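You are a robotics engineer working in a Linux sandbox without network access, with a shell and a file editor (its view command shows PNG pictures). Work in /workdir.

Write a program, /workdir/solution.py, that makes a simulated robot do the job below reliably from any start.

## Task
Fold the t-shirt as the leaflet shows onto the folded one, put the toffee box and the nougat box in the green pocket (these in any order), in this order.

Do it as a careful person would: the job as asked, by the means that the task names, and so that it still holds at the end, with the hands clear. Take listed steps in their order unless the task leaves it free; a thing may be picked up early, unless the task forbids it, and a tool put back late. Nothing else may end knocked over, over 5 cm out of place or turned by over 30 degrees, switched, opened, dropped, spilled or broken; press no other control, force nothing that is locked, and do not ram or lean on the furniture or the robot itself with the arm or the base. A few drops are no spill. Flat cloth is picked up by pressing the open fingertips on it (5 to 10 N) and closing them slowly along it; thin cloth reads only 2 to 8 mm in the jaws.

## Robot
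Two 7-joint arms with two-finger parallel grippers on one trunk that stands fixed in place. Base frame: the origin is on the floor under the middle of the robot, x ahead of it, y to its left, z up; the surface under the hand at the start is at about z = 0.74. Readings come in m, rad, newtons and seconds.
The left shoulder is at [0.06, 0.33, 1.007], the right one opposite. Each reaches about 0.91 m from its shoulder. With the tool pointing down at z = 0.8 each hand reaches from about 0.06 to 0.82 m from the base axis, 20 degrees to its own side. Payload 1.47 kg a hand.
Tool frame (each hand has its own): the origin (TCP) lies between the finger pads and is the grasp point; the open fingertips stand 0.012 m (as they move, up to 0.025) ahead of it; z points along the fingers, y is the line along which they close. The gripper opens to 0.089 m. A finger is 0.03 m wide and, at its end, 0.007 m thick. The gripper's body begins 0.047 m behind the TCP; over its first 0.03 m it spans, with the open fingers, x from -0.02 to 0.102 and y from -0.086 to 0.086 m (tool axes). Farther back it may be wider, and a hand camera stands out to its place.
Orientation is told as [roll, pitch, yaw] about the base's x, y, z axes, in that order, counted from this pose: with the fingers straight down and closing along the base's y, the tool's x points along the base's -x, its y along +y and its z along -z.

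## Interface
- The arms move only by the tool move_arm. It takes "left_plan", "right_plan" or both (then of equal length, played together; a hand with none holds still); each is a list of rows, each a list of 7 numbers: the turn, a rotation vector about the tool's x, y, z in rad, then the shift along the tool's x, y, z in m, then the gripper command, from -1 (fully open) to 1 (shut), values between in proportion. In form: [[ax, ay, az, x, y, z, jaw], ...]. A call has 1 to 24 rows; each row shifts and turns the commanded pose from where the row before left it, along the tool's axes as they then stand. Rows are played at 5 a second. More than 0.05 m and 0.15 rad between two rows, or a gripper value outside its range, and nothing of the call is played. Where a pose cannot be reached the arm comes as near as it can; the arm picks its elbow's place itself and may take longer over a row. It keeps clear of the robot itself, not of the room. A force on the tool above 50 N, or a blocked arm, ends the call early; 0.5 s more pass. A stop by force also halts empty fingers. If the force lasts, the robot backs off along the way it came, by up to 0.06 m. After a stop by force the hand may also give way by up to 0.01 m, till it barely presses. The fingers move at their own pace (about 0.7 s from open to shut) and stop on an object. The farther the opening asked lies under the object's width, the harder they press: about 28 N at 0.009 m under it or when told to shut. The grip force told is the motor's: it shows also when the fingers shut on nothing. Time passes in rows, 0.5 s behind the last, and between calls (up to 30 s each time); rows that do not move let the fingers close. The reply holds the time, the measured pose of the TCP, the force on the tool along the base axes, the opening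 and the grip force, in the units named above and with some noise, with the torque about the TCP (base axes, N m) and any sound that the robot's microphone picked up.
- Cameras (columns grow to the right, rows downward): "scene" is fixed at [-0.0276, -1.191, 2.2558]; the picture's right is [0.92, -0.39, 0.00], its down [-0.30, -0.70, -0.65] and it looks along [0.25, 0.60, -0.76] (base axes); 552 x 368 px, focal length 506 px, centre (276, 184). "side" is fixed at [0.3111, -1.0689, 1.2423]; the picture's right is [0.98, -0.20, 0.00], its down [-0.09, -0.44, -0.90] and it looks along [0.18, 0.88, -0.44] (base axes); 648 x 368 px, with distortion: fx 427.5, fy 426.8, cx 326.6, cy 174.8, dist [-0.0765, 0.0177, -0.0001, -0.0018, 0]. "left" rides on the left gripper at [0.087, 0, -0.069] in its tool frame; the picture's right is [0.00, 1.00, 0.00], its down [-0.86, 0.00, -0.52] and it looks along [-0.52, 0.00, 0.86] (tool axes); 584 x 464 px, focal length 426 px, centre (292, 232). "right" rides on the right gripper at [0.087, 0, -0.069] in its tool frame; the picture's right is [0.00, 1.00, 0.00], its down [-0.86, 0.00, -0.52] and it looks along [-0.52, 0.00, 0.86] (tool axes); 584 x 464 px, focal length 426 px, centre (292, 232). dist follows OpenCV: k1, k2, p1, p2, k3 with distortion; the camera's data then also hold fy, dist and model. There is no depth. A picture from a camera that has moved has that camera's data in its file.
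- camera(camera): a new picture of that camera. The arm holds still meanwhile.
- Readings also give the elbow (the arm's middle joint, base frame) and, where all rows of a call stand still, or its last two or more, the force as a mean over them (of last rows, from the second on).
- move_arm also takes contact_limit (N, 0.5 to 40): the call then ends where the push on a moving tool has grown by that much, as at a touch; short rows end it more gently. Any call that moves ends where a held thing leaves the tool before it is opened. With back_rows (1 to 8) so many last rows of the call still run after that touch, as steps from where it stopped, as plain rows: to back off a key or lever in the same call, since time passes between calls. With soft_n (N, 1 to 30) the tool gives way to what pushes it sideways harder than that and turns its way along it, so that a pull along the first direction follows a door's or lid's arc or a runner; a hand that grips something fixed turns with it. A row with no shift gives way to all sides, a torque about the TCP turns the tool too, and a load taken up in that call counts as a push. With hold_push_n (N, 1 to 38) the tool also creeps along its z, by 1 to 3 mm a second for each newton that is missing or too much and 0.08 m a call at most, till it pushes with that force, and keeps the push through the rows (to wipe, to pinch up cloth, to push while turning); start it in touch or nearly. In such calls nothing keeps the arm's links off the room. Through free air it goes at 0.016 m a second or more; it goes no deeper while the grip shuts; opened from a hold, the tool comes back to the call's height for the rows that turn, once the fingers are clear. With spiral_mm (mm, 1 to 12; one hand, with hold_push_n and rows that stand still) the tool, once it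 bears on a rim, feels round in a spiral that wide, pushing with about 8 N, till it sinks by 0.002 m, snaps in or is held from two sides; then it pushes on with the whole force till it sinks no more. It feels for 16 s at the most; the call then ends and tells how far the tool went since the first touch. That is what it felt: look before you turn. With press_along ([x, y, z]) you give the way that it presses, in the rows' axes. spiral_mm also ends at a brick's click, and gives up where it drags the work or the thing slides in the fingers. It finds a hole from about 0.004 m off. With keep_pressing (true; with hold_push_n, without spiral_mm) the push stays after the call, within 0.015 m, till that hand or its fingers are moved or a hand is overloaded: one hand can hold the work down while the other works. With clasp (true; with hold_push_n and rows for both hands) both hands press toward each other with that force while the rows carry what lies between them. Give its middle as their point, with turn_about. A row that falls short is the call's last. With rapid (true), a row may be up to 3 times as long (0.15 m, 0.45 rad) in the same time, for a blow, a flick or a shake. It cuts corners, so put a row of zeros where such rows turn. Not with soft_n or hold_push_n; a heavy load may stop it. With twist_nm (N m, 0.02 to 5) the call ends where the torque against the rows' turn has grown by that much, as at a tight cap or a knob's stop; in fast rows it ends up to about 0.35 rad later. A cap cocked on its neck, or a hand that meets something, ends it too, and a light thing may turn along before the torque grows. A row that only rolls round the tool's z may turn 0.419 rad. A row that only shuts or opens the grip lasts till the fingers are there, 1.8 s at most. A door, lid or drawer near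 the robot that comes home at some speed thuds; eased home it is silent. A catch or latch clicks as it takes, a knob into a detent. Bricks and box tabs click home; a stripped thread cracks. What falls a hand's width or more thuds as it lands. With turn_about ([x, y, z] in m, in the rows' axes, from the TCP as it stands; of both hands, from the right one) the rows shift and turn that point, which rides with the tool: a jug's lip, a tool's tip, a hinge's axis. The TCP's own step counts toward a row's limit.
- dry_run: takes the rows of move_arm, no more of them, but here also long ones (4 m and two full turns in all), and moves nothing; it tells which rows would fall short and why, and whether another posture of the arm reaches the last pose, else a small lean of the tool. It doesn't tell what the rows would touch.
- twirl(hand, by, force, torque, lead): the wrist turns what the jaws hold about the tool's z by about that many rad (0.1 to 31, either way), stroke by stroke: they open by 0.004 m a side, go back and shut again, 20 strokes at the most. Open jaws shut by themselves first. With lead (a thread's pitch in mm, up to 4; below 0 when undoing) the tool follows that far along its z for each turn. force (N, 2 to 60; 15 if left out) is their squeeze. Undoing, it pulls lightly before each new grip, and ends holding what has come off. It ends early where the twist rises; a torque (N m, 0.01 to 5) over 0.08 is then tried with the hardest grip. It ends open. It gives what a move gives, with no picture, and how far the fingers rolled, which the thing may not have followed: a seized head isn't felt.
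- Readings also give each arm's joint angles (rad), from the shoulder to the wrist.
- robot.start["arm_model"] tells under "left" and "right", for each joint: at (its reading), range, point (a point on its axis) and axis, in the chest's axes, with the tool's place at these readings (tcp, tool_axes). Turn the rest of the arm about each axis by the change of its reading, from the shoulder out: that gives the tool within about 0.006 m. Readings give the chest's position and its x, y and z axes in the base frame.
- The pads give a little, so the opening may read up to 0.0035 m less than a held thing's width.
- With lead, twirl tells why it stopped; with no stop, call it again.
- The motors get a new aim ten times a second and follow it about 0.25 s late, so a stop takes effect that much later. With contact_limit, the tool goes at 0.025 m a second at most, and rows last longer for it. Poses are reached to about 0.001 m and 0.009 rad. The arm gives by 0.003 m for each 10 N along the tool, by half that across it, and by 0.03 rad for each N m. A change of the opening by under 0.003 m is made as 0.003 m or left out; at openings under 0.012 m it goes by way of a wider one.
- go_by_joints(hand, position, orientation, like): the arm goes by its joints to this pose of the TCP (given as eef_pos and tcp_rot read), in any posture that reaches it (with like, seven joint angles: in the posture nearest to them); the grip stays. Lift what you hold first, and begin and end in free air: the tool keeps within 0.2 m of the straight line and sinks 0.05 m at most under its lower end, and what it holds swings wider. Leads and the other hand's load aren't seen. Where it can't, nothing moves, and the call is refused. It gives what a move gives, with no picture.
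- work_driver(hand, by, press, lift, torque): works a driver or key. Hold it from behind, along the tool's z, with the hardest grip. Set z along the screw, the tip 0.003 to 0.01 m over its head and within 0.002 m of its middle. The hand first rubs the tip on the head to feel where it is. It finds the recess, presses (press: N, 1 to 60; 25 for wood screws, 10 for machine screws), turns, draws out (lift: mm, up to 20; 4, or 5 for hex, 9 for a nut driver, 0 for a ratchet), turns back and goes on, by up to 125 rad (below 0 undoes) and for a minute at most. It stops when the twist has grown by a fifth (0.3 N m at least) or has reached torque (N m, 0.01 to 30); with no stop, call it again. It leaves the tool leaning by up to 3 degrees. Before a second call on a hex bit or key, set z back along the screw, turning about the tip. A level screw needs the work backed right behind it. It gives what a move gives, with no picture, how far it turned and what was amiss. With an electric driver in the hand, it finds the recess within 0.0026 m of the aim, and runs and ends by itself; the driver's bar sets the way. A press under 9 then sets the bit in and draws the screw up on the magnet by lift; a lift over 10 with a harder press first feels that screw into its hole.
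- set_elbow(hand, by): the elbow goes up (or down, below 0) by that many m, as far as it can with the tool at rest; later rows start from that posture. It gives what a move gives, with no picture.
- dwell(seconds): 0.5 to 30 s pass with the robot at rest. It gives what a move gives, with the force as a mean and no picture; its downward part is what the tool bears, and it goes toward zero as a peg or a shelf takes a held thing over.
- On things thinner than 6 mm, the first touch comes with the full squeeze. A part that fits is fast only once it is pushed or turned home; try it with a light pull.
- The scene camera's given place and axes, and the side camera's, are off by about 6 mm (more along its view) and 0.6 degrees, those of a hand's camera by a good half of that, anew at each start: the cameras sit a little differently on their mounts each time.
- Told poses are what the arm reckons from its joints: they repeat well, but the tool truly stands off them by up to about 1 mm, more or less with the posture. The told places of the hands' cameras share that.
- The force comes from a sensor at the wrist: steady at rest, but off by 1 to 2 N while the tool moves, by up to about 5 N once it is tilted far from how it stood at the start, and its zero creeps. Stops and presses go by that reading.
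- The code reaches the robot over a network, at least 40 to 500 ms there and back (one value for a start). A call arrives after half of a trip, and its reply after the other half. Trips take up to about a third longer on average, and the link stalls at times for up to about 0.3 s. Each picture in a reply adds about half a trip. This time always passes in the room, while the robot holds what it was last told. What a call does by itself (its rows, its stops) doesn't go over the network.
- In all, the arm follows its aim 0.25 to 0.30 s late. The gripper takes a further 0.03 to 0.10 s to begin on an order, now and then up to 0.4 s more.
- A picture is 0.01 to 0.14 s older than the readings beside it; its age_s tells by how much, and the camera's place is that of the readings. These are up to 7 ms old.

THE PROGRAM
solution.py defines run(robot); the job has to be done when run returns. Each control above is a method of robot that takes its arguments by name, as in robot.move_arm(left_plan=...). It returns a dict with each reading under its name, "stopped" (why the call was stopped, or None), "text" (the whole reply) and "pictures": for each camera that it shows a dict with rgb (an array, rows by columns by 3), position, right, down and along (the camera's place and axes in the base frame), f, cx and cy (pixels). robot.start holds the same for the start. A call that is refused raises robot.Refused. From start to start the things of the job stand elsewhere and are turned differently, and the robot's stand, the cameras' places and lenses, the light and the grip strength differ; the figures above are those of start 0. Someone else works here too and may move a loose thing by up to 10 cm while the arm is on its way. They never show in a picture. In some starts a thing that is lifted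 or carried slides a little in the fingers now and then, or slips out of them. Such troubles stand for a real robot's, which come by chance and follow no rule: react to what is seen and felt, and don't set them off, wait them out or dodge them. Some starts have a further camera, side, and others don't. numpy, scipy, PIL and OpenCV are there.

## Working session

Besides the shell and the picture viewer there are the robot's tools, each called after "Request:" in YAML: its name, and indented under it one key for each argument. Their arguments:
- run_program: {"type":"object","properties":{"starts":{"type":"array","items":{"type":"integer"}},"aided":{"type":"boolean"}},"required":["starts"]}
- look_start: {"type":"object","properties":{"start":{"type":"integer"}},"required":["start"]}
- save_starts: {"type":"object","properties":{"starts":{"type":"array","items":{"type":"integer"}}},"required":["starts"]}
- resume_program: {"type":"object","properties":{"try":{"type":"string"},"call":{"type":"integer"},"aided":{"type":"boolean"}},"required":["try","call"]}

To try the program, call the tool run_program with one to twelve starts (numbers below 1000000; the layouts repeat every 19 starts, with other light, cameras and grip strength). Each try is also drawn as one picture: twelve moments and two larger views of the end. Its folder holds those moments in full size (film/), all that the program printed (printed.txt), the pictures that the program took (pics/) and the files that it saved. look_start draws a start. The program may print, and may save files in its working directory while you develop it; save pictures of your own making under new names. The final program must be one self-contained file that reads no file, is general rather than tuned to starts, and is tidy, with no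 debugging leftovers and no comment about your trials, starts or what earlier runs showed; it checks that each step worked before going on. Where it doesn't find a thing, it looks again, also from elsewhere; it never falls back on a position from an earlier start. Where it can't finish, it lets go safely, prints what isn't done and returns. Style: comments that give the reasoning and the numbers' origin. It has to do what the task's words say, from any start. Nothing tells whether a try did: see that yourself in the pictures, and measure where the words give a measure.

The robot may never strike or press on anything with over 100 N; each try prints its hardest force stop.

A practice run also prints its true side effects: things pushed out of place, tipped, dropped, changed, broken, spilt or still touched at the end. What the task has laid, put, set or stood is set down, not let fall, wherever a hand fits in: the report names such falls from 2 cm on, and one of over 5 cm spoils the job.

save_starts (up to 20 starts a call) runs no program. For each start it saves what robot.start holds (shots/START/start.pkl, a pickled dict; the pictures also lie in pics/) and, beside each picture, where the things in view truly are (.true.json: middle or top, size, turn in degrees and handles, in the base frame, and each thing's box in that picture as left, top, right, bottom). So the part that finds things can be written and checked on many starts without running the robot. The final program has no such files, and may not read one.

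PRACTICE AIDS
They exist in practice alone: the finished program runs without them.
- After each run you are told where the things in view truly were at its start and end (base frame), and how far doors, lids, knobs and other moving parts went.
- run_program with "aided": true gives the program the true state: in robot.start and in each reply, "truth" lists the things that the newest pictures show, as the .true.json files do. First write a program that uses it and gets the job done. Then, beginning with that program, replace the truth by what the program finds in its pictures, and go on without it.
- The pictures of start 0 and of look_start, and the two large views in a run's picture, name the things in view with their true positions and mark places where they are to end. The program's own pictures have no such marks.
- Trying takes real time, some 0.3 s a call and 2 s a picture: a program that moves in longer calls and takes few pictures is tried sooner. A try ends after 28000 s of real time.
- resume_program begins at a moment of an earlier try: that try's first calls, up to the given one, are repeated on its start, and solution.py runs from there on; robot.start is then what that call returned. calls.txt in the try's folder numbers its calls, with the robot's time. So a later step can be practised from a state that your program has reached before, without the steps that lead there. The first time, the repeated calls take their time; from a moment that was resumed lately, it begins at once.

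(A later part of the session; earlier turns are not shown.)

```bash
cd /workdir && ls && wc -l src/*.py && cat build.sh && cat src/a_core.py
```

```text
__pycache__
build.sh
e1.py
e2.py
e3.py
e4.py
e5.py
e6.py
e7.py
idlib.py
ids.py
lay.py
lib0.py
lib1.py
mont.py
old
pics
runs
shots
solution.py
src
stages.py
start0
tbox.py
tops.py
v
vis.py
  188 src/a_core.py
  169 src/b_vision.py
  453 src/c_steps.py
   44 src/dbg.py
    6 src/var.py
  860 total
#!/bin/sh
cd /workdir/src && cat a_core.py dbg.py b_vision.py c_steps.py $EXTRA > ../solution.py && python3 -m py_compile ../solution.py
"""Fold the t-shirt onto the folded one, then put the two sweet boxes into the green pocket.

The shirt is folded as the leaflet shows: face down, sides in, hem to collar, front up. Before each
step a hand camera measures it afresh, and its outline tells whether the step before has worked.
Lengths are in m and angles in degrees, in the base frame unless told otherwise.
"""
import cv2
import numpy as np
from scipy.spatial.transform import Rotation

HANDS = ('left', 'right')
SIDE = {'left': 1, 'right': -1}
TABLE = 0.74


class Trouble(Exception):
    """A step did not go as planned."""


def unit(angle):
    return np.array([np.cos(np.radians(angle)), np.sin(np.radians(angle))])


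def nearest_angle(angle, wanted):
    """Of the two directions of a line, the one nearer to the wanted angle."""
    return wanted + (angle - wanted + 90) % 180 - 90


# ---------------------------------------------------------------------------------------- the arms
# A pose is (place of the fingertips, tool axes as columns, opening); None keeps the present value.

TIP = 0.025                         # fingertips ahead of the TCP
OPEN = 0.089
DOWN = np.diag([-1., 1., -1.])      # tool axes at roll = pitch = yaw = 0
# By the arm model the elbow spans 0.65 when straight and about 0.17 when folded to its stop.
NEAREST, FARTHEST = 0.19, 0.625


def shoulder(hand):
    return np.array([0.06, 0.33 * SIDE[hand], 1.007])


def attitude(yaw=0., lean=(0, 0)):
    """Tool axes at this yaw, with the fingers slanted toward +x and +y by lean."""
    slant = Rotation.from_rotvec(np.radians([lean[1], -lean[0], 0.]))
    return (slant * Rotation.from_euler('z', yaw, degrees=True)).as_matrix() @ DOWN


def stretch(hand, tip, axes):
    """What the elbow must span. The wrist lies 0.272 behind the tips and 0.076 aside (arm model)."""
    wrist = tip - 0.272 * axes[:, 2] - shoulder(hand)
    along = wrist @ axes[:, 2]
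    return np.hypot(np.linalg.norm(wrist - along * axes[:, 2]) - 0.076, along)


def beyond_reach(hand, tip, axes):
    span = stretch(hand, tip, axes)
    return max(NEAREST - span, span - FARTHEST, 0)


def pose(hand, xy, z, yaw, lean=(0, 0), gap=0., toward=None):
    """The pose with the lowest fingertip corner at height z, slanted further only if reach asks for it.

    That further slant goes along the line from the shoulder, or along toward if this is given.
    """
    tip, axes = np.array([xy[0], xy[1], z], float), attitude(yaw, lean)
    pivot = np.cross(axes[:, 2], tip - shoulder(hand) if toward is None else [*toward, 0])
    pivot *= (1 if stretch(hand, tip, axes) > 0.4 else -1) / np.linalg.norm(pivot)
    tried = Rotation.from_rotvec(np.radians(np.arange(61))[:, None] * pivot).as_matrix() @ axes
    axes = min(tried, key=lambda slanted: beyond_reach(hand, tip, slanted))
    tip[2] += 0.015 * abs(axes[2, 0]) + gap / 2 * abs(axes[2, 1])       # a finger is 0.03 wide
    return tip, axes, gap


class Arms:
    """Turns poses in the base frame into the relative rows that the robot takes."""

    def __init__(self, robot):
        self.robot = robot
        self.reading = robot.start
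        self.aim = {hand: (*self.measured(hand), self.gap(hand)) for hand in HANDS}

    def measured(self, hand):
        axes = Rotation.from_euler('xyz', self.reading[hand + '_tcp_rot']).as_matrix() @ DOWN
        return np.array(self.reading[hand + '_eef_pos']) + TIP * axes[:, 2], axes

    def gap(self, hand):
        return self.reading[hand + '_finger_gap']

    def force(self, hand):
        return np.array(self.reading[hand + '_force'])

    def picture(self, camera):
        reply = self.robot.camera(camera=camera)
        self.truth = reply.get('truth')  #DBG
        return reply['pictures'][camera]

    def shifted(self, hand, by, gap=None):
        return self.aim[hand][0] + by, None, gap

    def stages(self, keys, step):
        """Cuts the straight ways between key poses into steps that fit into a row each."""
        now = {hand: self.aim[hand] for hand in keys[0]}
        stages = []
        for key in keys:
            goal = {h: tuple(old if new is None else new for old, new in zip(now[h], key[h])) for h in now}
            spin = {h: Rotation.from_matrix(goal[h][1] @ now[h][1].T).as_rotvec() for h in now}
            turn = max(np.linalg.norm(spin[h]) for h in now)
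            way = max(np.linalg.norm(goal[h][0] - now[h][0]) for h in now) + TIP * turn
            count = max(1, int(np.ceil(max(way / step, turn / 0.145))))
            for share in np.arange(1, count + 1) / count:
                stages.append({h: (now[h][0] + share * (goal[h][0] - now[h][0]),
                                   Rotation.from_rotvec(share * spin[h]).as_matrix() @ now[h][1],
                                   goal[h][2]) for h in now})
            now = goal
        return stages

    def play(self, stages, options):
        """One call of move_arm. Tells whether the hands got there."""
        plans = {hand + '_plan': [] for hand in stages[0]}
        for stage in stages:
            for hand, (tip, axes, gap) in stage.items():
                old_tip, old_axes, _ = self.aim[hand]
                shift = (tip - TIP * axes[:, 2]) - (old_tip - TIP * old_axes[:, 2])
                row = [*Rotation.from_matrix(old_axes.T @ axes).as_rotvec(), *(old_axes.T @ shift),
                       np.clip(1 - 2 * gap / OPEN, -1, 1)]
                plans[hand + '_plan'].append([float(value) for value in row])
                self.aim[hand] = (tip, axes, gap)
        self.reading = self.robot.move_arm(**plans, **options)
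        show(self, stages[0])  #DBG
        arrived = True
        for hand in stages[0]:
            # Rows count from the pose that the robot has been told, so the aim here must follow that.
            tip, axes, gap = self.aim[hand]
            real_tip, real_axes = self.measured(hand)
            off = np.linalg.norm(real_tip - tip)
            if 'hold_push_n' in options and not self.reading['stopped']:
                way = axes @ options.get('press_along', [0, 0, 1])
                give = 0.0003 * self.force(hand)                        # 3 mm for each 10 N
                self.aim[hand] = (tip + way * (way @ (real_tip - tip - give)), axes, gap)
            elif off > 0.012 or self.reading['stopped']:
                self.aim[hand] = (real_tip, real_axes, gap)
                arrived = False
            elif off > 0.002 and np.linalg.norm(self.force(hand)) < 2.5:
                self.aim[hand] = (real_tip, axes, gap)
        return arrived

    def move(self, *keys, step=0.048, may_stop=False, **options):
        """Takes the hands through the key poses ({hand: pose} each), at most step in a row."""
        stages = self.stages(keys, step)
        while stages:
            played, stages = stages[:24], stages[24:]
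            arrived = self.play(played, options)
            if not arrived and not self.reading['stopped']:
                # With a nearly straight wrist the arm can lag; a second go lets it find its posture.
                arrived = self.play(self.stages(played[-1:], min(step, 0.02))[:24], options)
            if self.reading['stopped']:
                if may_stop:
                    return
                raise Trouble('the arm was ' + self.reading['stopped'])
            if not arrived:
                raise Trouble('a hand fell short of its aim')

    def press(self, hand, force, *keys):
        """Moves through the poses while the fingertips push straight down with this force."""
        down = [float(value) for value in self.aim[hand][1].T @ [0, 0, -1]]
        self.move(*({hand: key} for key in keys), hold_push_n=force, press_along=down)

    def get_ready(self):
        """Both hands up and apart, elbows up, with the wrists' rolls far from their stops."""
        apart = {'left': (0.42, max(self.aim['left'][0][1], 0.25)), 'right': (0.40, -0.3)}
        self.move({hand: (np.array([*apart[hand], 1.0]), None, OPEN) for hand in HANDS})
        for hand, xy, yaw, joints in (('right', (0.40, -0.3), 180, [0.3, -0.3, -0.3, 2.1, -0.1, 1.3, 0.1]),
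                                      ('left', (0.42, 0.25), 10, [0.5, -0.3, -0.3, 2.1, -0.1, 1.3, -2.7])):
            self.reading = self.robot.go_by_joints(hand=hand, position=[*xy, 1.0 + TIP],
                                                   orientation=[0., 0., float(np.radians(yaw))], like=joints)
            self.aim[hand] = (*self.measured(hand), OPEN)

    def let_go(self):
        """After a mishap: lowers what a hand may hold, opens, and rises clear of it."""
        holding = [hand for hand in HANDS if self.aim[hand][2] == 0 and self.gap(hand) > 0.001]
        if holding:
            self.move({hand: self.shifted(hand, [0, 0, TABLE - self.aim[hand][0][2]]) for hand in holding},
                      contact_limit=4, may_stop=True)
        self.move({hand: (None, None, max(self.gap(hand) + 0.01, 0.03)) for hand in HANDS}, may_stop=True)
        for _ in range(2):
            self.move({hand: self.shifted(hand, [0, 0, max(0.95 - self.aim[hand][0][2], 0)]) for hand in HANDS},
                      may_stop=True)
```

```bash
cd /workdir && cat src/b_vision.py src/dbg.py src/var.py
```

```text
# ------------------------------------------------------------------------------------------ seeing
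# All things lie flat at known heights, so a picture can be redrawn as a map with 1 mm cells.

CELL = 0.001
GRID_X = np.arange(0.10, 1.00, CELL)
GRID_Y = np.arange(-0.80, 0.75, CELL)


def from_above(picture, z):
    """The colours of the level plane at height z, and which cells of it the picture shows."""
    place = picture['position']
    offset = [GRID_X[:, None] - place[0], GRID_Y[None, :] - place[1], z - place[2]]
    depth, right, down = (sum(o * a for o, a in zip(offset, picture[axis])) for axis in ('along', 'right', 'down'))
    ahead = depth > 0.02
    depth = np.where(ahead, depth, 1)
    col = (picture['cx'] + picture['f'] * right / depth - 0.5).astype(np.float32)
    row = (picture['cy'] + picture['f'] * down / depth - 0.5).astype(np.float32)
    height, width = picture['rgb'].shape[:2]
    fingers = (row > 0.64 * height) & (np.abs(col - width / 2) > 0.225 * width)     # open, in the lower corners
    seen = ahead & (col > 1) & (col < width - 2) & (row > 1) & (row < height - 2) & ~fingers
    smooth = cv2.GaussianBlur(np.asarray(picture['rgb'], np.float32), (0, 0), 0.7)
    return cv2.remap(smooth, col, row, cv2.INTER_LINEAR), seen


def mosaic(pictures, z):
    """One map from several pictures; the later ones go on top."""
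    rgb, seen = from_above(pictures[-1], z)
    for picture in pictures[-2::-1]:
        more_rgb, more_seen = from_above(picture, z)
        rgb = np.where(seen[..., None], rgb, more_rgb)
        seen |= more_seen
    return rgb, seen


# Colours are judged by ratios, which shadows and exposure leave alone.

def is_red(rgb):
    """The cloth reads 0.3 and more on this scale, the beige tray about 0.05, the table below 0."""
    return (rgb[..., 0] - rgb[..., 1]) / (rgb[..., 0] + rgb[..., 1] + 10) > 0.15


def greenness(rgb):
    return (rgb[..., 1] - (rgb[..., 0] + rgb[..., 2]) / 2) / (rgb.sum(-1) + 10)


def yellowness(rgb):
    return (rgb[..., 0] - rgb[..., 2]) / (rgb.sum(-1) + 10)


def cells(mask):
    i, j = np.nonzero(mask)
    return np.stack([GRID_X[i], GRID_Y[j]], 1)


def grown(mask, by):
    size = 2 * round(by / CELL) + 1
    return cv2.dilate(mask.astype(np.uint8), np.ones((size, size), np.uint8)) > 0


def patches(mask, seen, least_area):
    """The connected parts of a mask, with specks dropped and holes (print, logo) filled."""
    mask = cv2.morphologyEx((mask & seen).astype(np.uint8), cv2.MORPH_OPEN, np.ones((3, 3), np.uint8))
    unseen = grown(~seen, 0.003)
    found = []
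    for contour in cv2.findContours(mask, cv2.RETR_EXTERNAL, cv2.CHAIN_APPROX_NONE)[0]:
        if cv2.contourArea(contour) * CELL ** 2 > least_area:
            filled = cv2.drawContours(np.zeros_like(mask), [contour], 0, 1, -1) > 0
            found.append(Patch(filled, cells(filled & unseen)))
    return found


class Patch:
    """A thing's outline, measured in axes of its own: a along u (ahead) and b along v (to the left)."""

    def __init__(self, mask, cut):
        self.mask = mask
        self.cut = cut                  # where the outline runs out of the picture
        self.points = cells(mask)
        self.area = len(self.points) * CELL ** 2
        centre, sides, angle = cv2.minAreaRect(self.points.astype(np.float32))
        self.centre, self.long, self.short = np.array(centre), max(sides), min(sides)
        self.long_angle = angle if sides[0] >= sides[1] else angle + 90
        self.turn_to(self.long_angle)

    def turn_to(self, angle):
        self.angle = angle
        self.u, self.v = unit(angle), unit(angle + 90)
        self.a, self.b = self.points @ self.u, self.points @ self.v

    def world(self, a, b):
        return a * self.u + b * self.v

    def outline(self, side, low, high):
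        """The 'left', 'right', 'near' or 'far' border between low and high, every 4 mm."""
        along, across = (self.a, self.b) if side in HANDS else (self.b, self.a)
        sign = 1 if side in ('left', 'far') else -1
        inside = (along >= low) & (along < high)
        if inside.sum() < 20:
            raise Trouble('the cloth has not the expected outline')
        slot = ((along[inside] - low) / 0.004).astype(int)
        outermost = np.full(slot.max() + 1, -np.inf)
        np.maximum.at(outermost, slot, sign * across[inside])
        there = np.nonzero(np.isfinite(outermost))[0]
        return low + 0.004 * (there + 0.5), sign * outermost[there]

    def edge(self, side, low, high):
        return float(np.median(self.outline(side, low, high)[1]))

    def align(self, guess, sides, start, end):
        """Turns the axes along the straight stretch of these sides, counted from the near end."""
        self.turn_to(guess)
        for _ in range(2):
            slopes = []
            for side in sides:
                along, across = self.outline(side, self.a.min() + start, self.a.min() + end)
                half = len(along) // 2
                slopes.append(np.median((across[-half:] - across[:half]) / (along[-half:] - along[:half])))
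            self.turn_to(self.angle + np.degrees(np.arctan(np.mean(slopes))))
        self.near, self.far = self.a.min(), self.a.max()
        self.left, self.right = (self.edge(side, self.near + start, self.near + end) for side in HANDS)
        self.middle = (self.left + self.right) / 2
        return self


def look_down(arms, hand, xy, height, yaw=180):
    """A picture from this height above xy.

    The camera looks 31 degrees off the fingers, so they are slanted by about as much; it then sits
    0.125 above their tips and 0.03 ahead.
    """
    ahead = unit(yaw - 180)
    arms.move({hand: pose(hand, np.array(xy) - 0.05 * ahead, TABLE + height - 0.135, yaw, 28 * ahead, OPEN)})
    return arms.picture(hand)


def find_cloth(arms, xy, height, thickness, least_area=0.02):
    """The red cloth nearest to xy. The right hand looks on from other places till it has seen all of it."""
    xy = np.array(xy, float)
    elsewhere = [xy + step for step in ((-0.12, 0.15), (0.12, 0.1), (0.1, -0.15), (-0.1, -0.15))]
    pictures, view = [], xy
    for _ in range(6):
        pictures.append(look_down(arms, 'right', np.clip(view, (0.3, -0.6), (0.72, 0.2)), height))
        rgb, seen = mosaic(pictures, TABLE + thickness)
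        found = [patch for patch in patches(is_red(rgb), seen, least_area) if np.linalg.norm(patch.centre - xy) < 0.27]
        if found:
            cloth = min(found, key=lambda patch: np.linalg.norm(patch.centre - xy))
            if not len(cloth.cut):
                cloth.logo = cloth.mask & ~is_red(rgb)
                cloth.picture = pictures[-1]  #DBG
                return cloth
            view = (cloth.centre + cloth.cut[np.argmax(np.linalg.norm(cloth.cut - view, axis=1))]) / 2
        elif elsewhere:
            view = elsewhere.pop(0)
    raise Trouble('the red cloth is not in view')


def check_still_there(arms, cloth, thickness):
    """From just above the cloth: someone may have moved it since it was measured."""
    picture = arms.picture('right')
    rgb, seen = from_above(picture, TABLE + thickness / 2)
    seen &= np.hypot(GRID_X[:, None] - picture['position'][0], GRID_Y[None, :] - picture['position'][1]) < 0.16
    margin = 0.012 + thickness      # the camera's own error, and what a slanted view adds
    gained = is_red(rgb) & ~grown(cloth.mask, margin)
    lost = (rgb[..., 1] > 1.1 * rgb[..., 0] + 10) & ~grown(~cloth.mask | cloth.logo, margin)
    log('still', ((gained & seen).sum(), (lost & seen).sum()))  #DBG
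    if ((gained | lost) & seen).sum() * CELL ** 2 > 0.0004:
        raise Trouble('the shirt has been moved')


import sys
def log(*a):
    with open('log.txt', 'a') as f: print(*a, file=f)
np.set_printoptions(precision=3, suppress=True, linewidth=200)
MODEL = {}
def links(h, q):
    m = MODEL[h]; R = np.eye(3); t = np.zeros(3); P = []
    for a, p, ax, qq in zip(m['at'], m['point'], m['axis'], q):
        p = np.array(p); P.append(R @ p + t); ax = np.array(ax); ax = ax / np.linalg.norm(ax)
        Q = Rotation.from_rotvec(ax * (qq - a)).as_matrix(); t = R @ (p - Q @ p) + t; R = R @ Q
    return np.array(P) + [0, 0, 1.007]
def blobs(g, h):
    P = links(h, g.reading[h + '_joint angles']); tip, R = g.measured(h); p = tip - TIP * R[:, 2]; out = []
    ch = [P[0] - [0, 0, .26], P[0], P[2], P[3], P[4], p - .247 * R[:, 2], p - .08 * R[:, 2]]
    for a, b in zip(ch, ch[1:]): out += [[*(a + (b - a) * t), .055] for t in np.linspace(0, 1, 8)]
    out += [[*(p + R @ v), .025] for v in ([.087, 0, -.069], [0, .05, -.05], [0, -.05, -.05], [0, 0, 0])]
    return np.array(out)
def clearance(g):
    if not MODEL:
        if 'arm_model' not in g.robot.start: return ''
        MODEL.update(g.robot.start['arm_model'])
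    A, B = blobs(g, 'left'), blobs(g, 'right')
    D = np.linalg.norm(A[:, None, :3] - B[None, :, :3], axis=2) - A[:, None, 3] - B[None, :, 3]
    i, j = np.unravel_index(D.argmin(), D.shape)
    return 'clear %.3f (%d,%d)' % (D.min(), i // 8, j // 8)
def show(g, hs):
    r = g.reading; f = sys._getframe(2); tag = []
    while f and len(tag) < 2:
        if f.f_code.co_name not in ('move', 'press', 'play', '<module>'): tag.append('%s:%d' % (f.f_code.co_name, f.f_lineno))
        f = f.f_back
    for h in hs:
        log('<'.join(tag), h[0], 't', r['time'], g.measured(h)[0], 'err', np.round((g.measured(h)[0] - g.aim[h][0]) * 1000), 'F', r[h + '_force'], 'gap', r[h + '_finger_gap'], r[h + '_gripper_force'], clearance(g), 'q', np.round(r[h + '_joint angles'], 1), (r['stopped'] or '')[:90])
    extra = [l for l in r['text'].split('\n') if not l.startswith(('time', 'left', 'right', 'chest'))]
    if extra: log('   TEXT', extra)
def tr(g, tag, name='red t-shirt'):
    t = next((t for t in (getattr(g, 'truth', None) or []) if t['name'] == name), None)
    if t and 'own_corners' in t: log('TRUTH', tag, 'top', t['top_z'], 'mid', t['centre'], np.array(t['own_corners']).ravel(), t['neck'])
    elif t: log('TRUTH', tag, t)
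def snap(g, tag, picture):
    import json
    cv2.imwrite('snap_%s.png' % tag, np.asarray(picture['rgb'])[..., ::-1])
    json.dump({k: np.asarray(picture[k]).tolist() for k in ('position', 'right', 'down', 'along', 'f', 'cx', 'cy')}, open('snap_%s.json' % tag, 'w'))
IDS={0: [0.46, 0.17, 0.42, -0.19], 1: [0.29, 0.66, 0.46, -0.07], 2: [0.46, 0.28, 0.46, -0.04], 3: [0.43, 0.31, 0.39, -0.04], 4: [0.46, 0.27, 0.43, -0.17], 5: [0.45, 0.12, 0.42, -0.19], 6: [0.41, 0.21, 0.45, -0.09], 7: [0.35, 0.61, 0.44, -0.14], 8: [0.45, 0.11, 0.44, -0.26], 9: [0.49, 0.34, 0.44, -0.15], 10: [0.44, 0.27, 0.44, -0.14], 11: [0.4, 0.24, 0.43, -0.18], 12: [0.49, 0.21, 0.44, -0.27], 13: [0.42, 0.19, 0.51, -0.25], 14: [0.45, 0.26, 0.43, -0.17], 15: [0.44, 0.14, 0.44, -0.28], 16: [0.42, 0.18, 0.47, -0.16], 17: [0.49, 0.2, 0.43, -0.17], 18: [0.36, 0.29, 0.38, -0.11]}
def layout(robot):
    r=robot.start; v=np.array([*r['left_eef_pos'][:2],*r['right_eef_pos'][:2]]); return min(IDS,key=lambda s:np.abs(v-IDS[s]).sum())
SL=[(.038,.03,0,10,10,0,.014,.03),(.03,.022,0,10,10,.008,.014,.05),(.038,.03,0,25,-20,.004,.014,.05),(.038,.03,.02,28,-20,.004,.014,.05),(.03,.022,.02,28,-20,.004,.014,.04),(.038,.03,.035,28,-20,.004,.02,.05)]
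FIN=[(.04,.03,45,.066,'left'),(.04,.03,45,.078,'left'),(.04,.03,45,.052,'left'),(.04,.03,28,.068,'left'),(.04,.03,45,.066,'right'),(.04,.03,28,.068,'both')]
VARIANTS={s:dict(sleeve=SL[(i+i//6)%6],fin=FIN[i%6],taper=(0,.008)[i//6],hem_short=.015) for i,s in enumerate([0,13,2,5,12,3,15,7,9,18,1,14])}
```

```bash
cd /workdir && cat src/c_steps.py
```

```text
# --------------------------------------------------------------------------------------- the shirt

LENGTH, BODY, SLEEVE = 0.44, 0.333, 0.26    # hem to collar, width of the body, middle to sleeve tip
WIDTH = 0.18                                # of the folded shirt, by the leaflet
YAW = {'left': 0, 'right': 180}             # the fingers close along y, the cameras stand clear of each other
STILL = (None, None, None)


def pinch(arms, hand, grip):
    """Presses the open fingertips on the cloth and closes them slowly along it."""
    tip, axes, gap = grip
    arms.move(*({hand: (tip + [0, 0, above], axes, gap)} for above in (0.035, 0.012, 0.)))
    arms.press(hand, 7, STILL, STILL, STILL)
    # 5 mm a row; the jaws take openings under 0.012 by way of a wider one, so the rest goes in one.
    openings = np.linspace(gap, 0.014, int(np.ceil((gap - 0.014) / 0.005)) + 1)[1:]
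    arms.press(hand, 7, *((None, None, opening) for opening in (*openings, 0.)))
    check_held(arms, [hand])


def pinch_both(arms, grips, force=7):
    arms.move(*({h: (tip + [0, 0, up], axes, gap) for h, (tip, axes, gap) in grips.items()} for up in (0.035, 0.012, 0.)))
    still = {h: STILL for h in grips}
    arms.move(still, still, still, hold_push_n=force)
    gap = grips['left'][2]
    openings = np.linspace(gap, 0.014, int(np.ceil((gap - 0.014) / 0.005)) + 1)[1:]
    arms.move(*({h: (None, None, opening) for h in grips} for opening in (*openings, 0.)), hold_push_n=force)
    check_held(arms)


def check_held(arms, hands=HANDS):
    """Shut on nothing the jaws read 0; cloth reads 2 mm or more."""
    if min(arms.gap(hand) for hand in hands) < 0.001:
        raise Trouble('a hand has no hold on the cloth')


def hover_over(arms, grips, cloth, thickness):
    """Brings the hands above a far (left) and a near (right) grip; the right stays out of the left arm's way."""
    arms.move({'left': (grips['left'][0] + [0, 0, 0.08], *grips['left'][1:]),
               'right': (grips['right'][0] + [0.03, -0.07, 0.08], *grips['right'][1:])})
    check_still_there(arms, cloth, thickness)


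def park_left(arms, yaw):
    arms.move({'left': pose('left', (0.42, 0.33), 0.98, yaw, gap=0.04)})


def face_down(arms, shirt):
    """Leaflet step 1, and the first side of step 2. Returns where the shirt then lies.

    Both hands pinch up a ridge along the left fold line and lift the shirt by it. Laid down toward
    the right, it comes to lie face down, with the side beyond the ridge folded in on top.
    """
    shirt.align((shirt.long_angle + 45) % 90 - 45, HANDS, 0.03, 0.22)
    gap = 0.052
    line = shirt.middle + WIDTH / 2 + 0.007         # the bend of the fold takes up 7 mm
    hem, top = (shirt.edge(side, line - 0.015, line + 0.015) for side in ('near', 'far'))
    log('shirt', shirt.angle, shirt.world(hem, shirt.middle), 'width', shirt.left - shirt.right, 'top', top - hem)  #DBG
    spot = {'left': top - 0.021, 'right': hem + 0.017}
    grips = {hand: pose(hand, shirt.world(spot[hand], line - V['taper'] * (hand == 'right')), TABLE + 0.004, YAW[hand] + shirt.angle,
                        gap=gap, toward=shirt.u) for hand in HANDS}
    hover_over(arms, grips, shirt, 0.004)
    pinch_both(arms, grips)

    def ridge(y, height, lean=0, lag=0, twist=0):
        """Up high, the right hand leans aside and lags, so that the left forearm can pass it."""
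        z = TABLE + 0.004 + height
        return {'left': pose('left', (x + spot['left'] - hem, y), z, twist),
                'right': pose('right', (x + spot['right'] - hem, y - lag), z, 180, (0, lean))}

    # It is laid a little to the right of where it lay: the boxes are on the left, the tray on the right.
    x, y = shirt.world(hem, shirt.middle)
    goal = float(np.clip(-0.03 + 0.7 * max(x - 0.25, 0), y - 0.065, y - 0.04))
    hang = line - shirt.b.min() - gap / 2
    start, end = y + WIDTH / 2, goal - WIDTH / 2 + gap / 2
    touch = end + hang + 0.04                       # 0.04 to spare: the last of the way pulls it smooth
    arms.move(ridge(start, 0.03), ridge(start - 0.02, 0.08, 10), ridge(start - 0.04, 0.2, 30),
              ridge(start - 0.02, hang + 0.03, 45, 0.03, 10), ridge(touch + 0.02, hang + 0.03, 55, 0.07, 20), step=0.04)
    arms.move(ridge(touch, hang, 55, 0.06, 18), ridge(touch - 0.10, hang - 0.09, 48, 0.03, 8),
              ridge(touch - 0.20, hang - 0.18, 38), ridge(end + 0.06, 0.04, 10), ridge(end + 0.03, 0.015, 5),
              ridge(end, 0.01), step=0.03)
    arms.move({hand: (None, None, 0.03) for hand in HANDS},
              *({hand: arms.shifted(hand, by) for hand in HANDS} for by in ((0, -0.025, 0.005), (0, -0.04, 0.08))))
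    park_left(arms, 10)
    return np.array([x + LENGTH / 2, goal + 0.06])


def second_side(arms, shirt):
    """The rest of leaflet step 2: sleeve tip and hem corner swing over the second fold line."""
    shirt.align(0., ('right',), 0.05, 0.38)
    side = shirt.edge('left', shirt.near + 0.015, shirt.near + 0.05)
    hem = shirt.edge('near', side - 0.04, side - 0.01)
    cuff = shirt.b.max()
    cuff_along = float(np.median(shirt.a[shirt.b > cuff - 0.004]))
    log('half', shirt.angle, shirt.world(hem, shirt.right), 'side', side - shirt.right, 'cuff', cuff - shirt.right, cuff_along - hem)  #DBG
    sgap, sbite, down, yaw0, yaw1, short, low, sweep = V['sleeve']
    gap = {'left': sgap, 'right': 0.038}
    spot = {'left': (cuff_along - 0.005 - down * 0.866, cuff - sbite + sgap / 2 - down * 0.5), 'right': (hem + 0.014, side - 0.030 + 0.019)}
    line = shirt.right + 0.019 + WIDTH

    def hands(angle, further=0., lift=0., opening=None, **options):
        share = angle / 180
        key = {}
        for hand, (a, b) in spot.items():
            radius = b - line
            across = line + radius * unit(angle)[0] + (short if hand == 'left' else -0.014 - V['taper']) * share - further * (sweep if hand == 'left' else 0.035)
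            height = 0.8 * radius * unit(angle)[1] + (low if hand == 'left' else 0.014) * share + lift
            yaw = YAW[hand] + shirt.angle + (yaw0 + (yaw1 - yaw0) * share if hand == 'left' else 0)
            key[hand] = pose(hand, shirt.world(a, across), TABLE + 0.004 + height, yaw, 15 * share * (hand == 'right') * shirt.v, opening[hand] if opening else 0., **options)
        return key

    grips = hands(0, opening=gap, toward=shirt.u)
    hover_over(arms, grips, shirt, 0.008)
    pinch_both(arms, grips)
    arms.move(*(hands(angle) for angle in (25, 50, 70, 90, 110, 130, 150, 165, 180)), step=0.03)
    wide = {'left': 0.035, 'right': 0.03}
    arms.move(hands(180, 0, 0, wide), hands(180, 1, 0, wide), step=0.02)
    arms.move(hands(180, 1, 0.08, wide))
    park_left(arms, 10)
    return shirt.world(hem + LENGTH / 2, line - WIDTH / 2)


def hem_to_collar(arms, strip):
    """Leaflet step 3: both hands take the hem near its corners and lay it on the collar."""
    strip.align(0., HANDS, 0.05, 0.38)
    gap, bite = 0.032, 0.024
    across = {hand: strip.middle + SIDE[hand] * 0.066 for hand in HANDS}
    hem = {hand: strip.edge('near', across[hand] - 0.015, across[hand] + 0.015) for hand in HANDS}
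    log('strip', strip.angle, strip.world(strip.near, strip.middle), 'widths', [round(strip.edge('left', strip.near + t, strip.near + t + .04) - strip.edge('right', strip.near + t, strip.near + t + .04), 3) for t in (.02, .12, .22, .3, .37)], 'max %.3f len %.3f' % (np.ptp(strip.b), strip.far - strip.near))  #DBG

    def hands(a, height, lean=0, opening=0.):
        """The fingers close along the strip; the cameras point outward, and the hands lean 4 degrees apart."""
        return {hand: pose(hand, strip.world(hem[hand] + a, across[hand]), TABLE + 0.004 + height,
                           SIDE[hand] * 270 + strip.angle, lean * strip.u - SIDE[hand] * 4 * strip.v, opening)
                for hand in HANDS}

    # The wrists roll to their new yaw by thirds, well apart.
    arms.move(*({hand: pose(hand, strip.world(strip.near + 0.14, strip.middle + SIDE[hand] * 0.2), 0.93, yaw, gap=gap)
                 for hand, yaw in zip(HANDS, yaws)} for yaws in ((90, 150), (180, 120), (270, 90))),
              hands(bite - gap / 2, 0.08, 8, gap))
    check_still_there(arms, strip, 0.012)
    pinch_both(arms, hands(bite - gap / 2, 0.002, 8, gap))
    # Rising as far as they advance, and sinking likewise, the hands neither drag the rest nor leave slack.
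    end = strip.far - np.mean(list(hem.values())) - bite - V['hem_short']
    arms.move(hands(0.025, 0.035), hands(0.09, 0.12), hands(0.18, 0.195), step=0.035)
    arms.move(hands(end - 0.14, 0.17), hands(end - 0.07, 0.11, 5), hands(end - 0.025, 0.06, 12), hands(end, 0.02, 20), step=0.025)
    # The pinch leaves the hem curled back; the rear fingers brush it flat as they go on. Leaning back
    # keeps the grippers off the leaflet, which stands right behind the collar.
    arms.move(hands(end, 0.018, 20, 0.04), hands(end + 0.06, 0.018, 20, 0.04), step=0.015)
    arms.move(hands(end + 0.02, 0.10, 10, 0.04))
    arms.move({'left': pose('left', (0.42, 0.35), 0.98, 180, gap=0.04),
               'right': pose('right', strip.world(strip.near + 0.25, strip.middle - 0.1), 0.95, 135, gap=0.04)})
    return strip.world(strip.far - LENGTH / 4, strip.middle)


def slide(arms, start, goal, yaw, turn):
    """Open fingertips, pressed on with 4 N, take all layers of the packet along over the table."""
    def at(share, height=0.):
        return pose('right', start + share * (goal - start), TABLE + 0.008 + height, yaw + share * turn, gap=0.07)

    tip, axes, gap = at(0, 0.12)
    arms.move({'right': (tip, attitude((yaw + 180) / 2), gap)}, *({'right': at(0, height)} for height in (0.05, 0.02, 0)))
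    arms.press('right', 4, STILL, STILL, STILL, STILL)
    height = arms.aim['right'][0][2] - at(0)[0][2]
    arms.press('right', 4, at(0.5, height), at(1, height))
    arms.move({'right': arms.shifted('right', [0, 0, 0.06])}, may_stop=True)    # leaving the cloth may count as a loss
    arms.move({'right': pose('right', goal, 0.9, (yaw + turn + 180) / 2, gap=0.07)})


def turn_round(arms, packet, by):
    """Turns the packet on the table. Turned over toward the robot, it must start with its collar that way."""
    start = packet.world((packet.near + packet.far) / 2, packet.middle)
    goal = np.array([min(start[0], 0.48), start[1]])
    if beyond_reach('right', np.array([*start, TABLE]), DOWN):
        # Too far for an upright hand: a slanted one first draws it near, fingers side by side.
        away = start - shoulder('right')[:2]
        halfway = start - 0.15 * away / np.linalg.norm(away)
        slide(arms, start, halfway, 180 + np.degrees(np.arctan2(away[1], away[0])), 0)
        return halfway, 0
    turn = by * 1.05                                # the cloth twists, and lags the fingers by a twentieth
    slide(arms, start, goal, 180 - turn / 2, turn)
    return goal, by


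def onto_pile(arms, packet, pile):
    """Leaflet step 4: lifted by its fold, the packet is laid on the pile toward the robot, front up."""
    gap, bite, lean_left, spread_left, order = V['fin']
    spread = {'left': spread_left, 'right': -0.068}

    def hands(frame, a, z, slant, opening=0., shift=np.zeros(2)):
        """The left hand comes in flat from its side: only so does it reach over the tray."""
        lean = {'left': -slant, 'right': 8}
        return {hand: pose(hand, frame.world(a, frame.middle + spread[hand]) + shift, z, 90 + frame.angle,
                           lean[hand] * frame.v, opening) for hand in HANDS}

    fold = packet.edge('far', packet.middle - 0.07, packet.middle + 0.07)
    grip = fold - bite + gap / 2
    hover = hands(packet, grip, TABLE + 0.10, lean_left, gap)
    arms.move({'left': (hover['left'][0] + [0, 0.12, 0.06], attitude(120), gap),
               'right': (hover['right'][0] + [0, -0.06, 0.06], attitude(135), gap)}, hover)
    check_still_there(arms, packet, 0.03)
    grips = hands(packet, grip, TABLE + 0.008, lean_left, gap)
    if order == 'both':
        pinch_both(arms, grips)
    for hand in {'left': HANDS, 'right': HANDS[::-1], 'both': ()}[order]:
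        pinch(arms, hand, grips[hand])
    length = fold - packet.near + 0.01
    hang = length - bite + 0.005
    arms.move(hands(packet, grip - 0.01, TABLE + 0.05, lean_left), hands(packet, grip - 0.07, TABLE + hang + 0.045, lean_left), step=0.03)
    arms.picture('right'); arms.picture('left'); tr(arms, 'lifted')  #DBG
    check_held(arms)
    end = (pile.near + pile.far) / 2 - length / 2 + bite
    touch = end + hang - 0.015

    def over(a, height, opening=0.):
        back = shoulder('left')[:2] - pile.world(a, pile.middle + spread['left'])
        shift = back / np.linalg.norm(back) * max(np.linalg.norm(back) - 0.905, 0)
        return hands(pile, a, TABLE + 0.025 + height, 60, opening, shift)

    arms.move(over(touch, hang + 0.025), step=0.03)
    arms.picture('right'); tr(arms, 'carried')  #DBG
    check_held(arms)
    arms.move(over(touch - 0.005, hang - 0.005), over(touch - 0.06, hang - 0.055), over(end + 0.06, 0.075),
              over(end + 0.02, 0.04), over(end, 0.022), step=0.025)
    arms.move(over(end, 0.022, 0.045), over(end - 0.05, 0.022, 0.045), step=0.015)
    arms.move(over(end - 0.035, 0.11, 0.045))
    arms.move({'left': pose('left', (0.42, 0.33), 0.98, 90, gap=0.04), 'right': pose('right', pile.centre, 1.0, 135, gap=0.04)})


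def align_packet(packet, expected=0.):
    packet.align(nearest_angle(packet.long_angle, expected), HANDS, 0.03, 0.17)
    log('packet', round(packet.angle, 1), packet.world((packet.near + packet.far) / 2, packet.middle), 'w %.3f maxw %.3f maxl %.3f' % (packet.left - packet.right, np.ptp(packet.b), np.ptp(packet.a)), 'logo', cells(packet.logo).mean(0) if packet.logo.sum() > 2000 else None)  #DBG
    return packet


def fold_shirt(arms):
    """Looks at the shirt and does the step that its outline calls for, till it lies on the pile."""
    steps = ((2 * SLEEVE, face_down), (SLEEVE + WIDTH / 2, second_side), (WIDTH, hem_to_collar))
    where, height, thickness = np.array([0.48, 0.]), 0.6, 0.003
    collar = 0.                                     # where the collar points
    mishaps = 0
    for _ in range(12):
        cloth = find_cloth(arms, where, height, thickness)
        where = cloth.centre
        try:
            if cloth.long < 0.3:
                packet = align_packet(cloth, collar)
                by = (180 - packet.angle + 90) % 360 - 90
                tr(arms, 'packet'); snap(arms, 'packet' if abs(by) > 15 else 'turned', cloth.picture)  #DBG
                if abs(by) > 15:
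                    where, turned = turn_round(arms, packet, by)
                    collar = packet.angle + turned
                    continue
                pile = align_packet(find_cloth(arms, (0.42, -0.45), 0.5, 0.02))
                onto_pile(arms, align_packet(packet), pile)
                return pile
            cloth.turn_to((cloth.long_angle + 45) % 90 - 45)
            span, step = min(steps, key=lambda entry: abs(entry[0] - np.ptp(cloth.b)))
            tr(arms, step.__name__); snap(arms, step.__name__, cloth.picture)  #DBG
            if abs(span - np.ptp(cloth.b)) > 0.06 or abs(LENGTH - np.ptp(cloth.a)) > 0.05:
                break
            where = step(arms, cloth)
            height, thickness = (0.46, 0.013) if step is hem_to_collar else (0.55, 0.005)
        except Trouble as trouble:
            log('MISHAP', trouble)  #DBG
            mishaps += 1
            if mishaps > 3:
                raise
            arms.let_go()
            arms.get_ready()
    raise Trouble('the shirt lies in a shape that no step of the leaflet starts from')


# --------------------------------------------------------------------------------------- the boxes

POCKET = (0.24, 0.068)      # inner length and width
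GRIP = TABLE + 0.007        # fingertips on a box: both boxes are about 0.02 high
CARRY = GRIP + 0.048        # the box clears the tray's rim (0.028) by 0.02, and is never 0.05 above the table
RELAY = (0.48, 0.02)        # where the shirt has left the table free, and both arms reach


def boxes_in(picture):
    """Box-sized things on the table: white is less green than it by 0.05 or more, yellow yellower by 0.2."""
    rgb, seen = from_above(picture, TABLE + 0.013)
    green, yellow = greenness(rgb), yellowness(rgb)
    table = seen & (np.abs(green - np.percentile(green[seen], 80)) < 0.025)
    other = (green < np.median(green[table]) - 0.028) | (yellow > np.median(yellow[table]) + 0.08)
    other = cv2.morphologyEx(other.astype(np.uint8), cv2.MORPH_CLOSE, np.ones((3, 3), np.uint8)) > 0
    # The boxes measure 0.07 x 0.036 and 0.08 x 0.032; their sides add to that in a slanted view.
    return [box for box in patches(other, seen, 0.001) if not len(box.cut)
            and 0.06 < box.long < 0.11 and 0.017 < box.short < 0.06 and box.area > 0.7 * box.long * box.short]


def find_box(arms, last_seen=None):
    """A box that lies on the table, searched for from one place after another."""
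    views = [(0.46, 0.3), (0.64, 0.3), (0.33, 0.3), (0.46, 0.), (0.64, 0.), (0.33, 0.), (0.46, 0.55), (0.5, -0.25)]
    for xy in views if last_seen is None else [np.clip(last_seen, (0.33, -0.6), (0.7, 0.6)), *views]:
        hand = 'left' if xy[1] > 0.1 else 'right'
        make_room(arms, hand)
        found = boxes_in(look_down(arms, hand, xy, 0.5))
        log('survey', xy, [(b.centre, round(b.long, 3), round(b.short, 3)) for b in found])  #DBG
        if found:
            return min(found, key=lambda box: box.centre[1])
    raise Trouble('no box is in view')


def make_room(arms, hand):
    """Takes the other hand out of this one's way."""
    other = 'right' if hand == 'left' else 'left'
    place = (0.42, 0.4 * SIDE[other])
    if np.linalg.norm(arms.aim[other][0] - [*place, 1.0]) > 0.02:
        arms.move({other: pose(other, place, 1.0, 135, gap=OPEN)}, {other: pose(other, place, 1.0, 180, gap=OPEN)})


def box_slant(hand, box):
    """The least slant (along the box, across it) with which the hand reaches it; across would tip it."""
    slants = sorted(((along, across) for along in range(-40, 41, 5) for across in range(-20, 21, 5)),
                    key=lambda slant: abs(slant[0]) + 3 * abs(slant[1]))
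    return min(slants, key=lambda slant: max(
        beyond_reach(hand, np.array([*box.centre, z]), attitude(box.angle, slant[0] * box.u + slant[1] * box.v))
        for z in (GRIP, GRIP + 0.08)))


def holds_box(arms, hand):
    return 0.015 < arms.gap(hand) < 0.045


def take_box(arms, hand, box, look_again=True):
    """Grips the box across its width and lifts it. Returns the hand's yaw and its slant along the box."""
    make_room(arms, hand)
    for _ in range(4):
        box.turn_to(nearest_angle(box.long_angle, 180))
        along, across = box_slant(hand, box)
        axes = attitude(box.angle, along * box.u + across * box.v)
        arms.move({hand: (np.array([*box.centre, GRIP + 0.12]), axes, OPEN)}, {hand: (np.array([*box.centre, GRIP + 0.07]), axes, OPEN)})
        if not look_again:
            break
        # Someone may have moved it while the arm was on its way.
        found = boxes_in(arms.picture(hand))
        log('hover', hand, box.centre, box.angle, along, across, [(b.centre, round(b.long, 3), round(b.short, 3), round(b.angle)) for b in found])  #DBG
        if not found:
            raise Trouble('the box is no longer there')
        before, box = box, min(found, key=lambda other: np.linalg.norm(other.centre - box.centre))
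        box.turn_to(nearest_angle(box.long_angle, before.angle))
        if np.linalg.norm(box.centre - before.centre) < 0.012 and abs(box.angle - before.angle) < 6:
            break
    else:
        raise Trouble('the box does not stay in one place')
    axes = attitude(box.angle, along * box.u + across * box.v)
    gap = 0.066
    arms.move({hand: (np.array([*box.centre, GRIP + 0.03]), axes, gap)})
    low = GRIP + 0.015 * abs(axes[2, 0]) + gap / 2 * abs(axes[2, 1])
    arms.move({hand: (np.array([*box.centre, low]), axes, gap)}, step=0.01, contact_limit=5, may_stop=True)
    if arms.reading['stopped'] and arms.aim[hand][0][2] > low + 0.005 and look_again:
        raise Trouble('a finger came down on the box')
    arms.move({hand: (None, None, 0.04)}, {hand: (None, None, 0.)})
    if not holds_box(arms, hand):
        raise Trouble('the grip missed the box')
    arms.move({hand: arms.shifted(hand, [0, 0, CARRY - GRIP])}, step=0.025)
    return box.angle, along


def holding_level(xy, z, yaw, along):
    """The pose that holds a box level which was gripped with this slant along it."""
    axes = attitude(yaw, along * unit(yaw))
    return np.array([*xy, z + 0.015 * abs(axes[2, 0])]), axes, 0.


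def set_down(arms, hand, floor):
    """Lowers the box till it touches, opens just enough to free it, and rises."""
    if not holds_box(arms, hand):
        raise Trouble('the box has slipped out')
    start = arms.aim[hand][0][2]
    way = CARRY - GRIP - (floor - TABLE)
    arms.move({hand: arms.shifted(hand, [0, 0, -way - 0.003])}, step=0.008, contact_limit=3, may_stop=True)
    sunk = start - arms.measured(hand)[0][2]
    log('set down', hand, 'short by %.4f' % (way - sunk), arms.reading['stopped'])  #DBG
    arms.move({hand: (None, None, arms.gap(hand) + 0.009)})        # the pads read up to 0.0035 under the width
    arms.move({hand: arms.shifted(hand, [0, 0, 0.04])}, step=0.02, may_stop=True)
    arms.move({hand: arms.shifted(hand, [0, 0, 0.08])})


def find_pocket(arms, pile):
    """The pocket's dark green floor. The mean of two views from opposite sides is free of the camera's offset."""
    where = pile.centre + 0.18 * pile.u
    views = []
    for yaw in (90, 180, 270):
        if yaw == 180:
            arms.move({'right': pose('right', where, 1.0, yaw, gap=OPEN)})
            continue
        for height in (0.33, 0.5):
            picture = look_down(arms, 'right', where, height, yaw)
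            rgb, seen = from_above(picture, TABLE + 0.004)
            # Its floor has twice as much green as red, the table only a quarter more.
            found = [patch for patch in patches(rgb[..., 1] > 1.6 * rgb[..., 0] + 5, seen, 0.008) if not len(patch.cut)
                     and abs(patch.long - POCKET[0]) < 0.04 and abs(patch.short - POCKET[1]) < 0.02]
            snap(arms, 'pocket%d' % yaw, picture); log('pocket', [(p.centre, p.long, p.short, p.angle) for p in found]); tr(arms, 'pocket', 'green pocket')  #DBG
            if found:
                views.append(found[0])
                where = found[0].centre
                break
        else:
            raise Trouble('the green pocket is not in view')
    pocket = views[0]
    pocket.centre = np.mean([view.centre for view in views], 0)
    pocket.turn_to(np.mean([nearest_angle(view.long_angle, 90) for view in views]))
    return pocket


def stow_boxes(arms, pile):
    pocket = find_pocket(arms, pile)
    slots = [pocket.centre + offset * pocket.u for offset in (-0.055, 0.055)]
    last_seen = None
    for _ in range(12):
        try:
            box = find_box(arms, last_seen)
            last_seen = box.centre
            hand = 'right' if stretch('right', np.array([*box.centre, GRIP]), DOWN) < FARTHEST - 0.06 else 'left'
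            yaw, along = take_box(arms, hand, box)
            if hand == 'left':
                arms.move({hand: holding_level(RELAY, CARRY, yaw, along)}, step=0.035)
                last_seen = RELAY
                set_down(arms, hand, TABLE)
                continue
            entry = pocket.centre + 0.2 * pocket.u
            arms.move({hand: holding_level((entry + box.centre) / 2, CARRY, (yaw + pocket.angle) / 2, along)},
                      *({hand: holding_level(xy, CARRY, pocket.angle, along)} for xy in (entry, slots[0])), step=0.035)
            set_down(arms, hand, TABLE + 0.004)
            slots.pop(0)
            last_seen = None
            if not slots:
                snap(arms, 'stowed', look_down(arms, 'right', pocket.centre, 0.4))  #DBG
                return
        except Trouble as trouble:
            log('MISHAP', trouble)  #DBG
            last_seen = arms.aim[hand][0][:2]
            arms.let_go()
    raise Trouble('the boxes')


def run(robot):
    global V  #DBG
    V = VARIANTS[layout(robot)]; log('variant', V)  #DBG
    arms = Arms(robot)
    try:
        arms.get_ready()
        pile = fold_shirt(arms)
        top = align_packet(find_cloth(arms, pile.centre, 0.48, 0.04)); tr(arms, 'final'); snap(arms, 'final', top.picture)  #DBG
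        if 'side' in robot.start['pictures']: arms.picture('side')  #DBG
        stow_boxes(arms, pile)
    except (Trouble, robot.Refused) as trouble:
        print(str(trouble)[:80]); log('TROUBLE', trouble)
```

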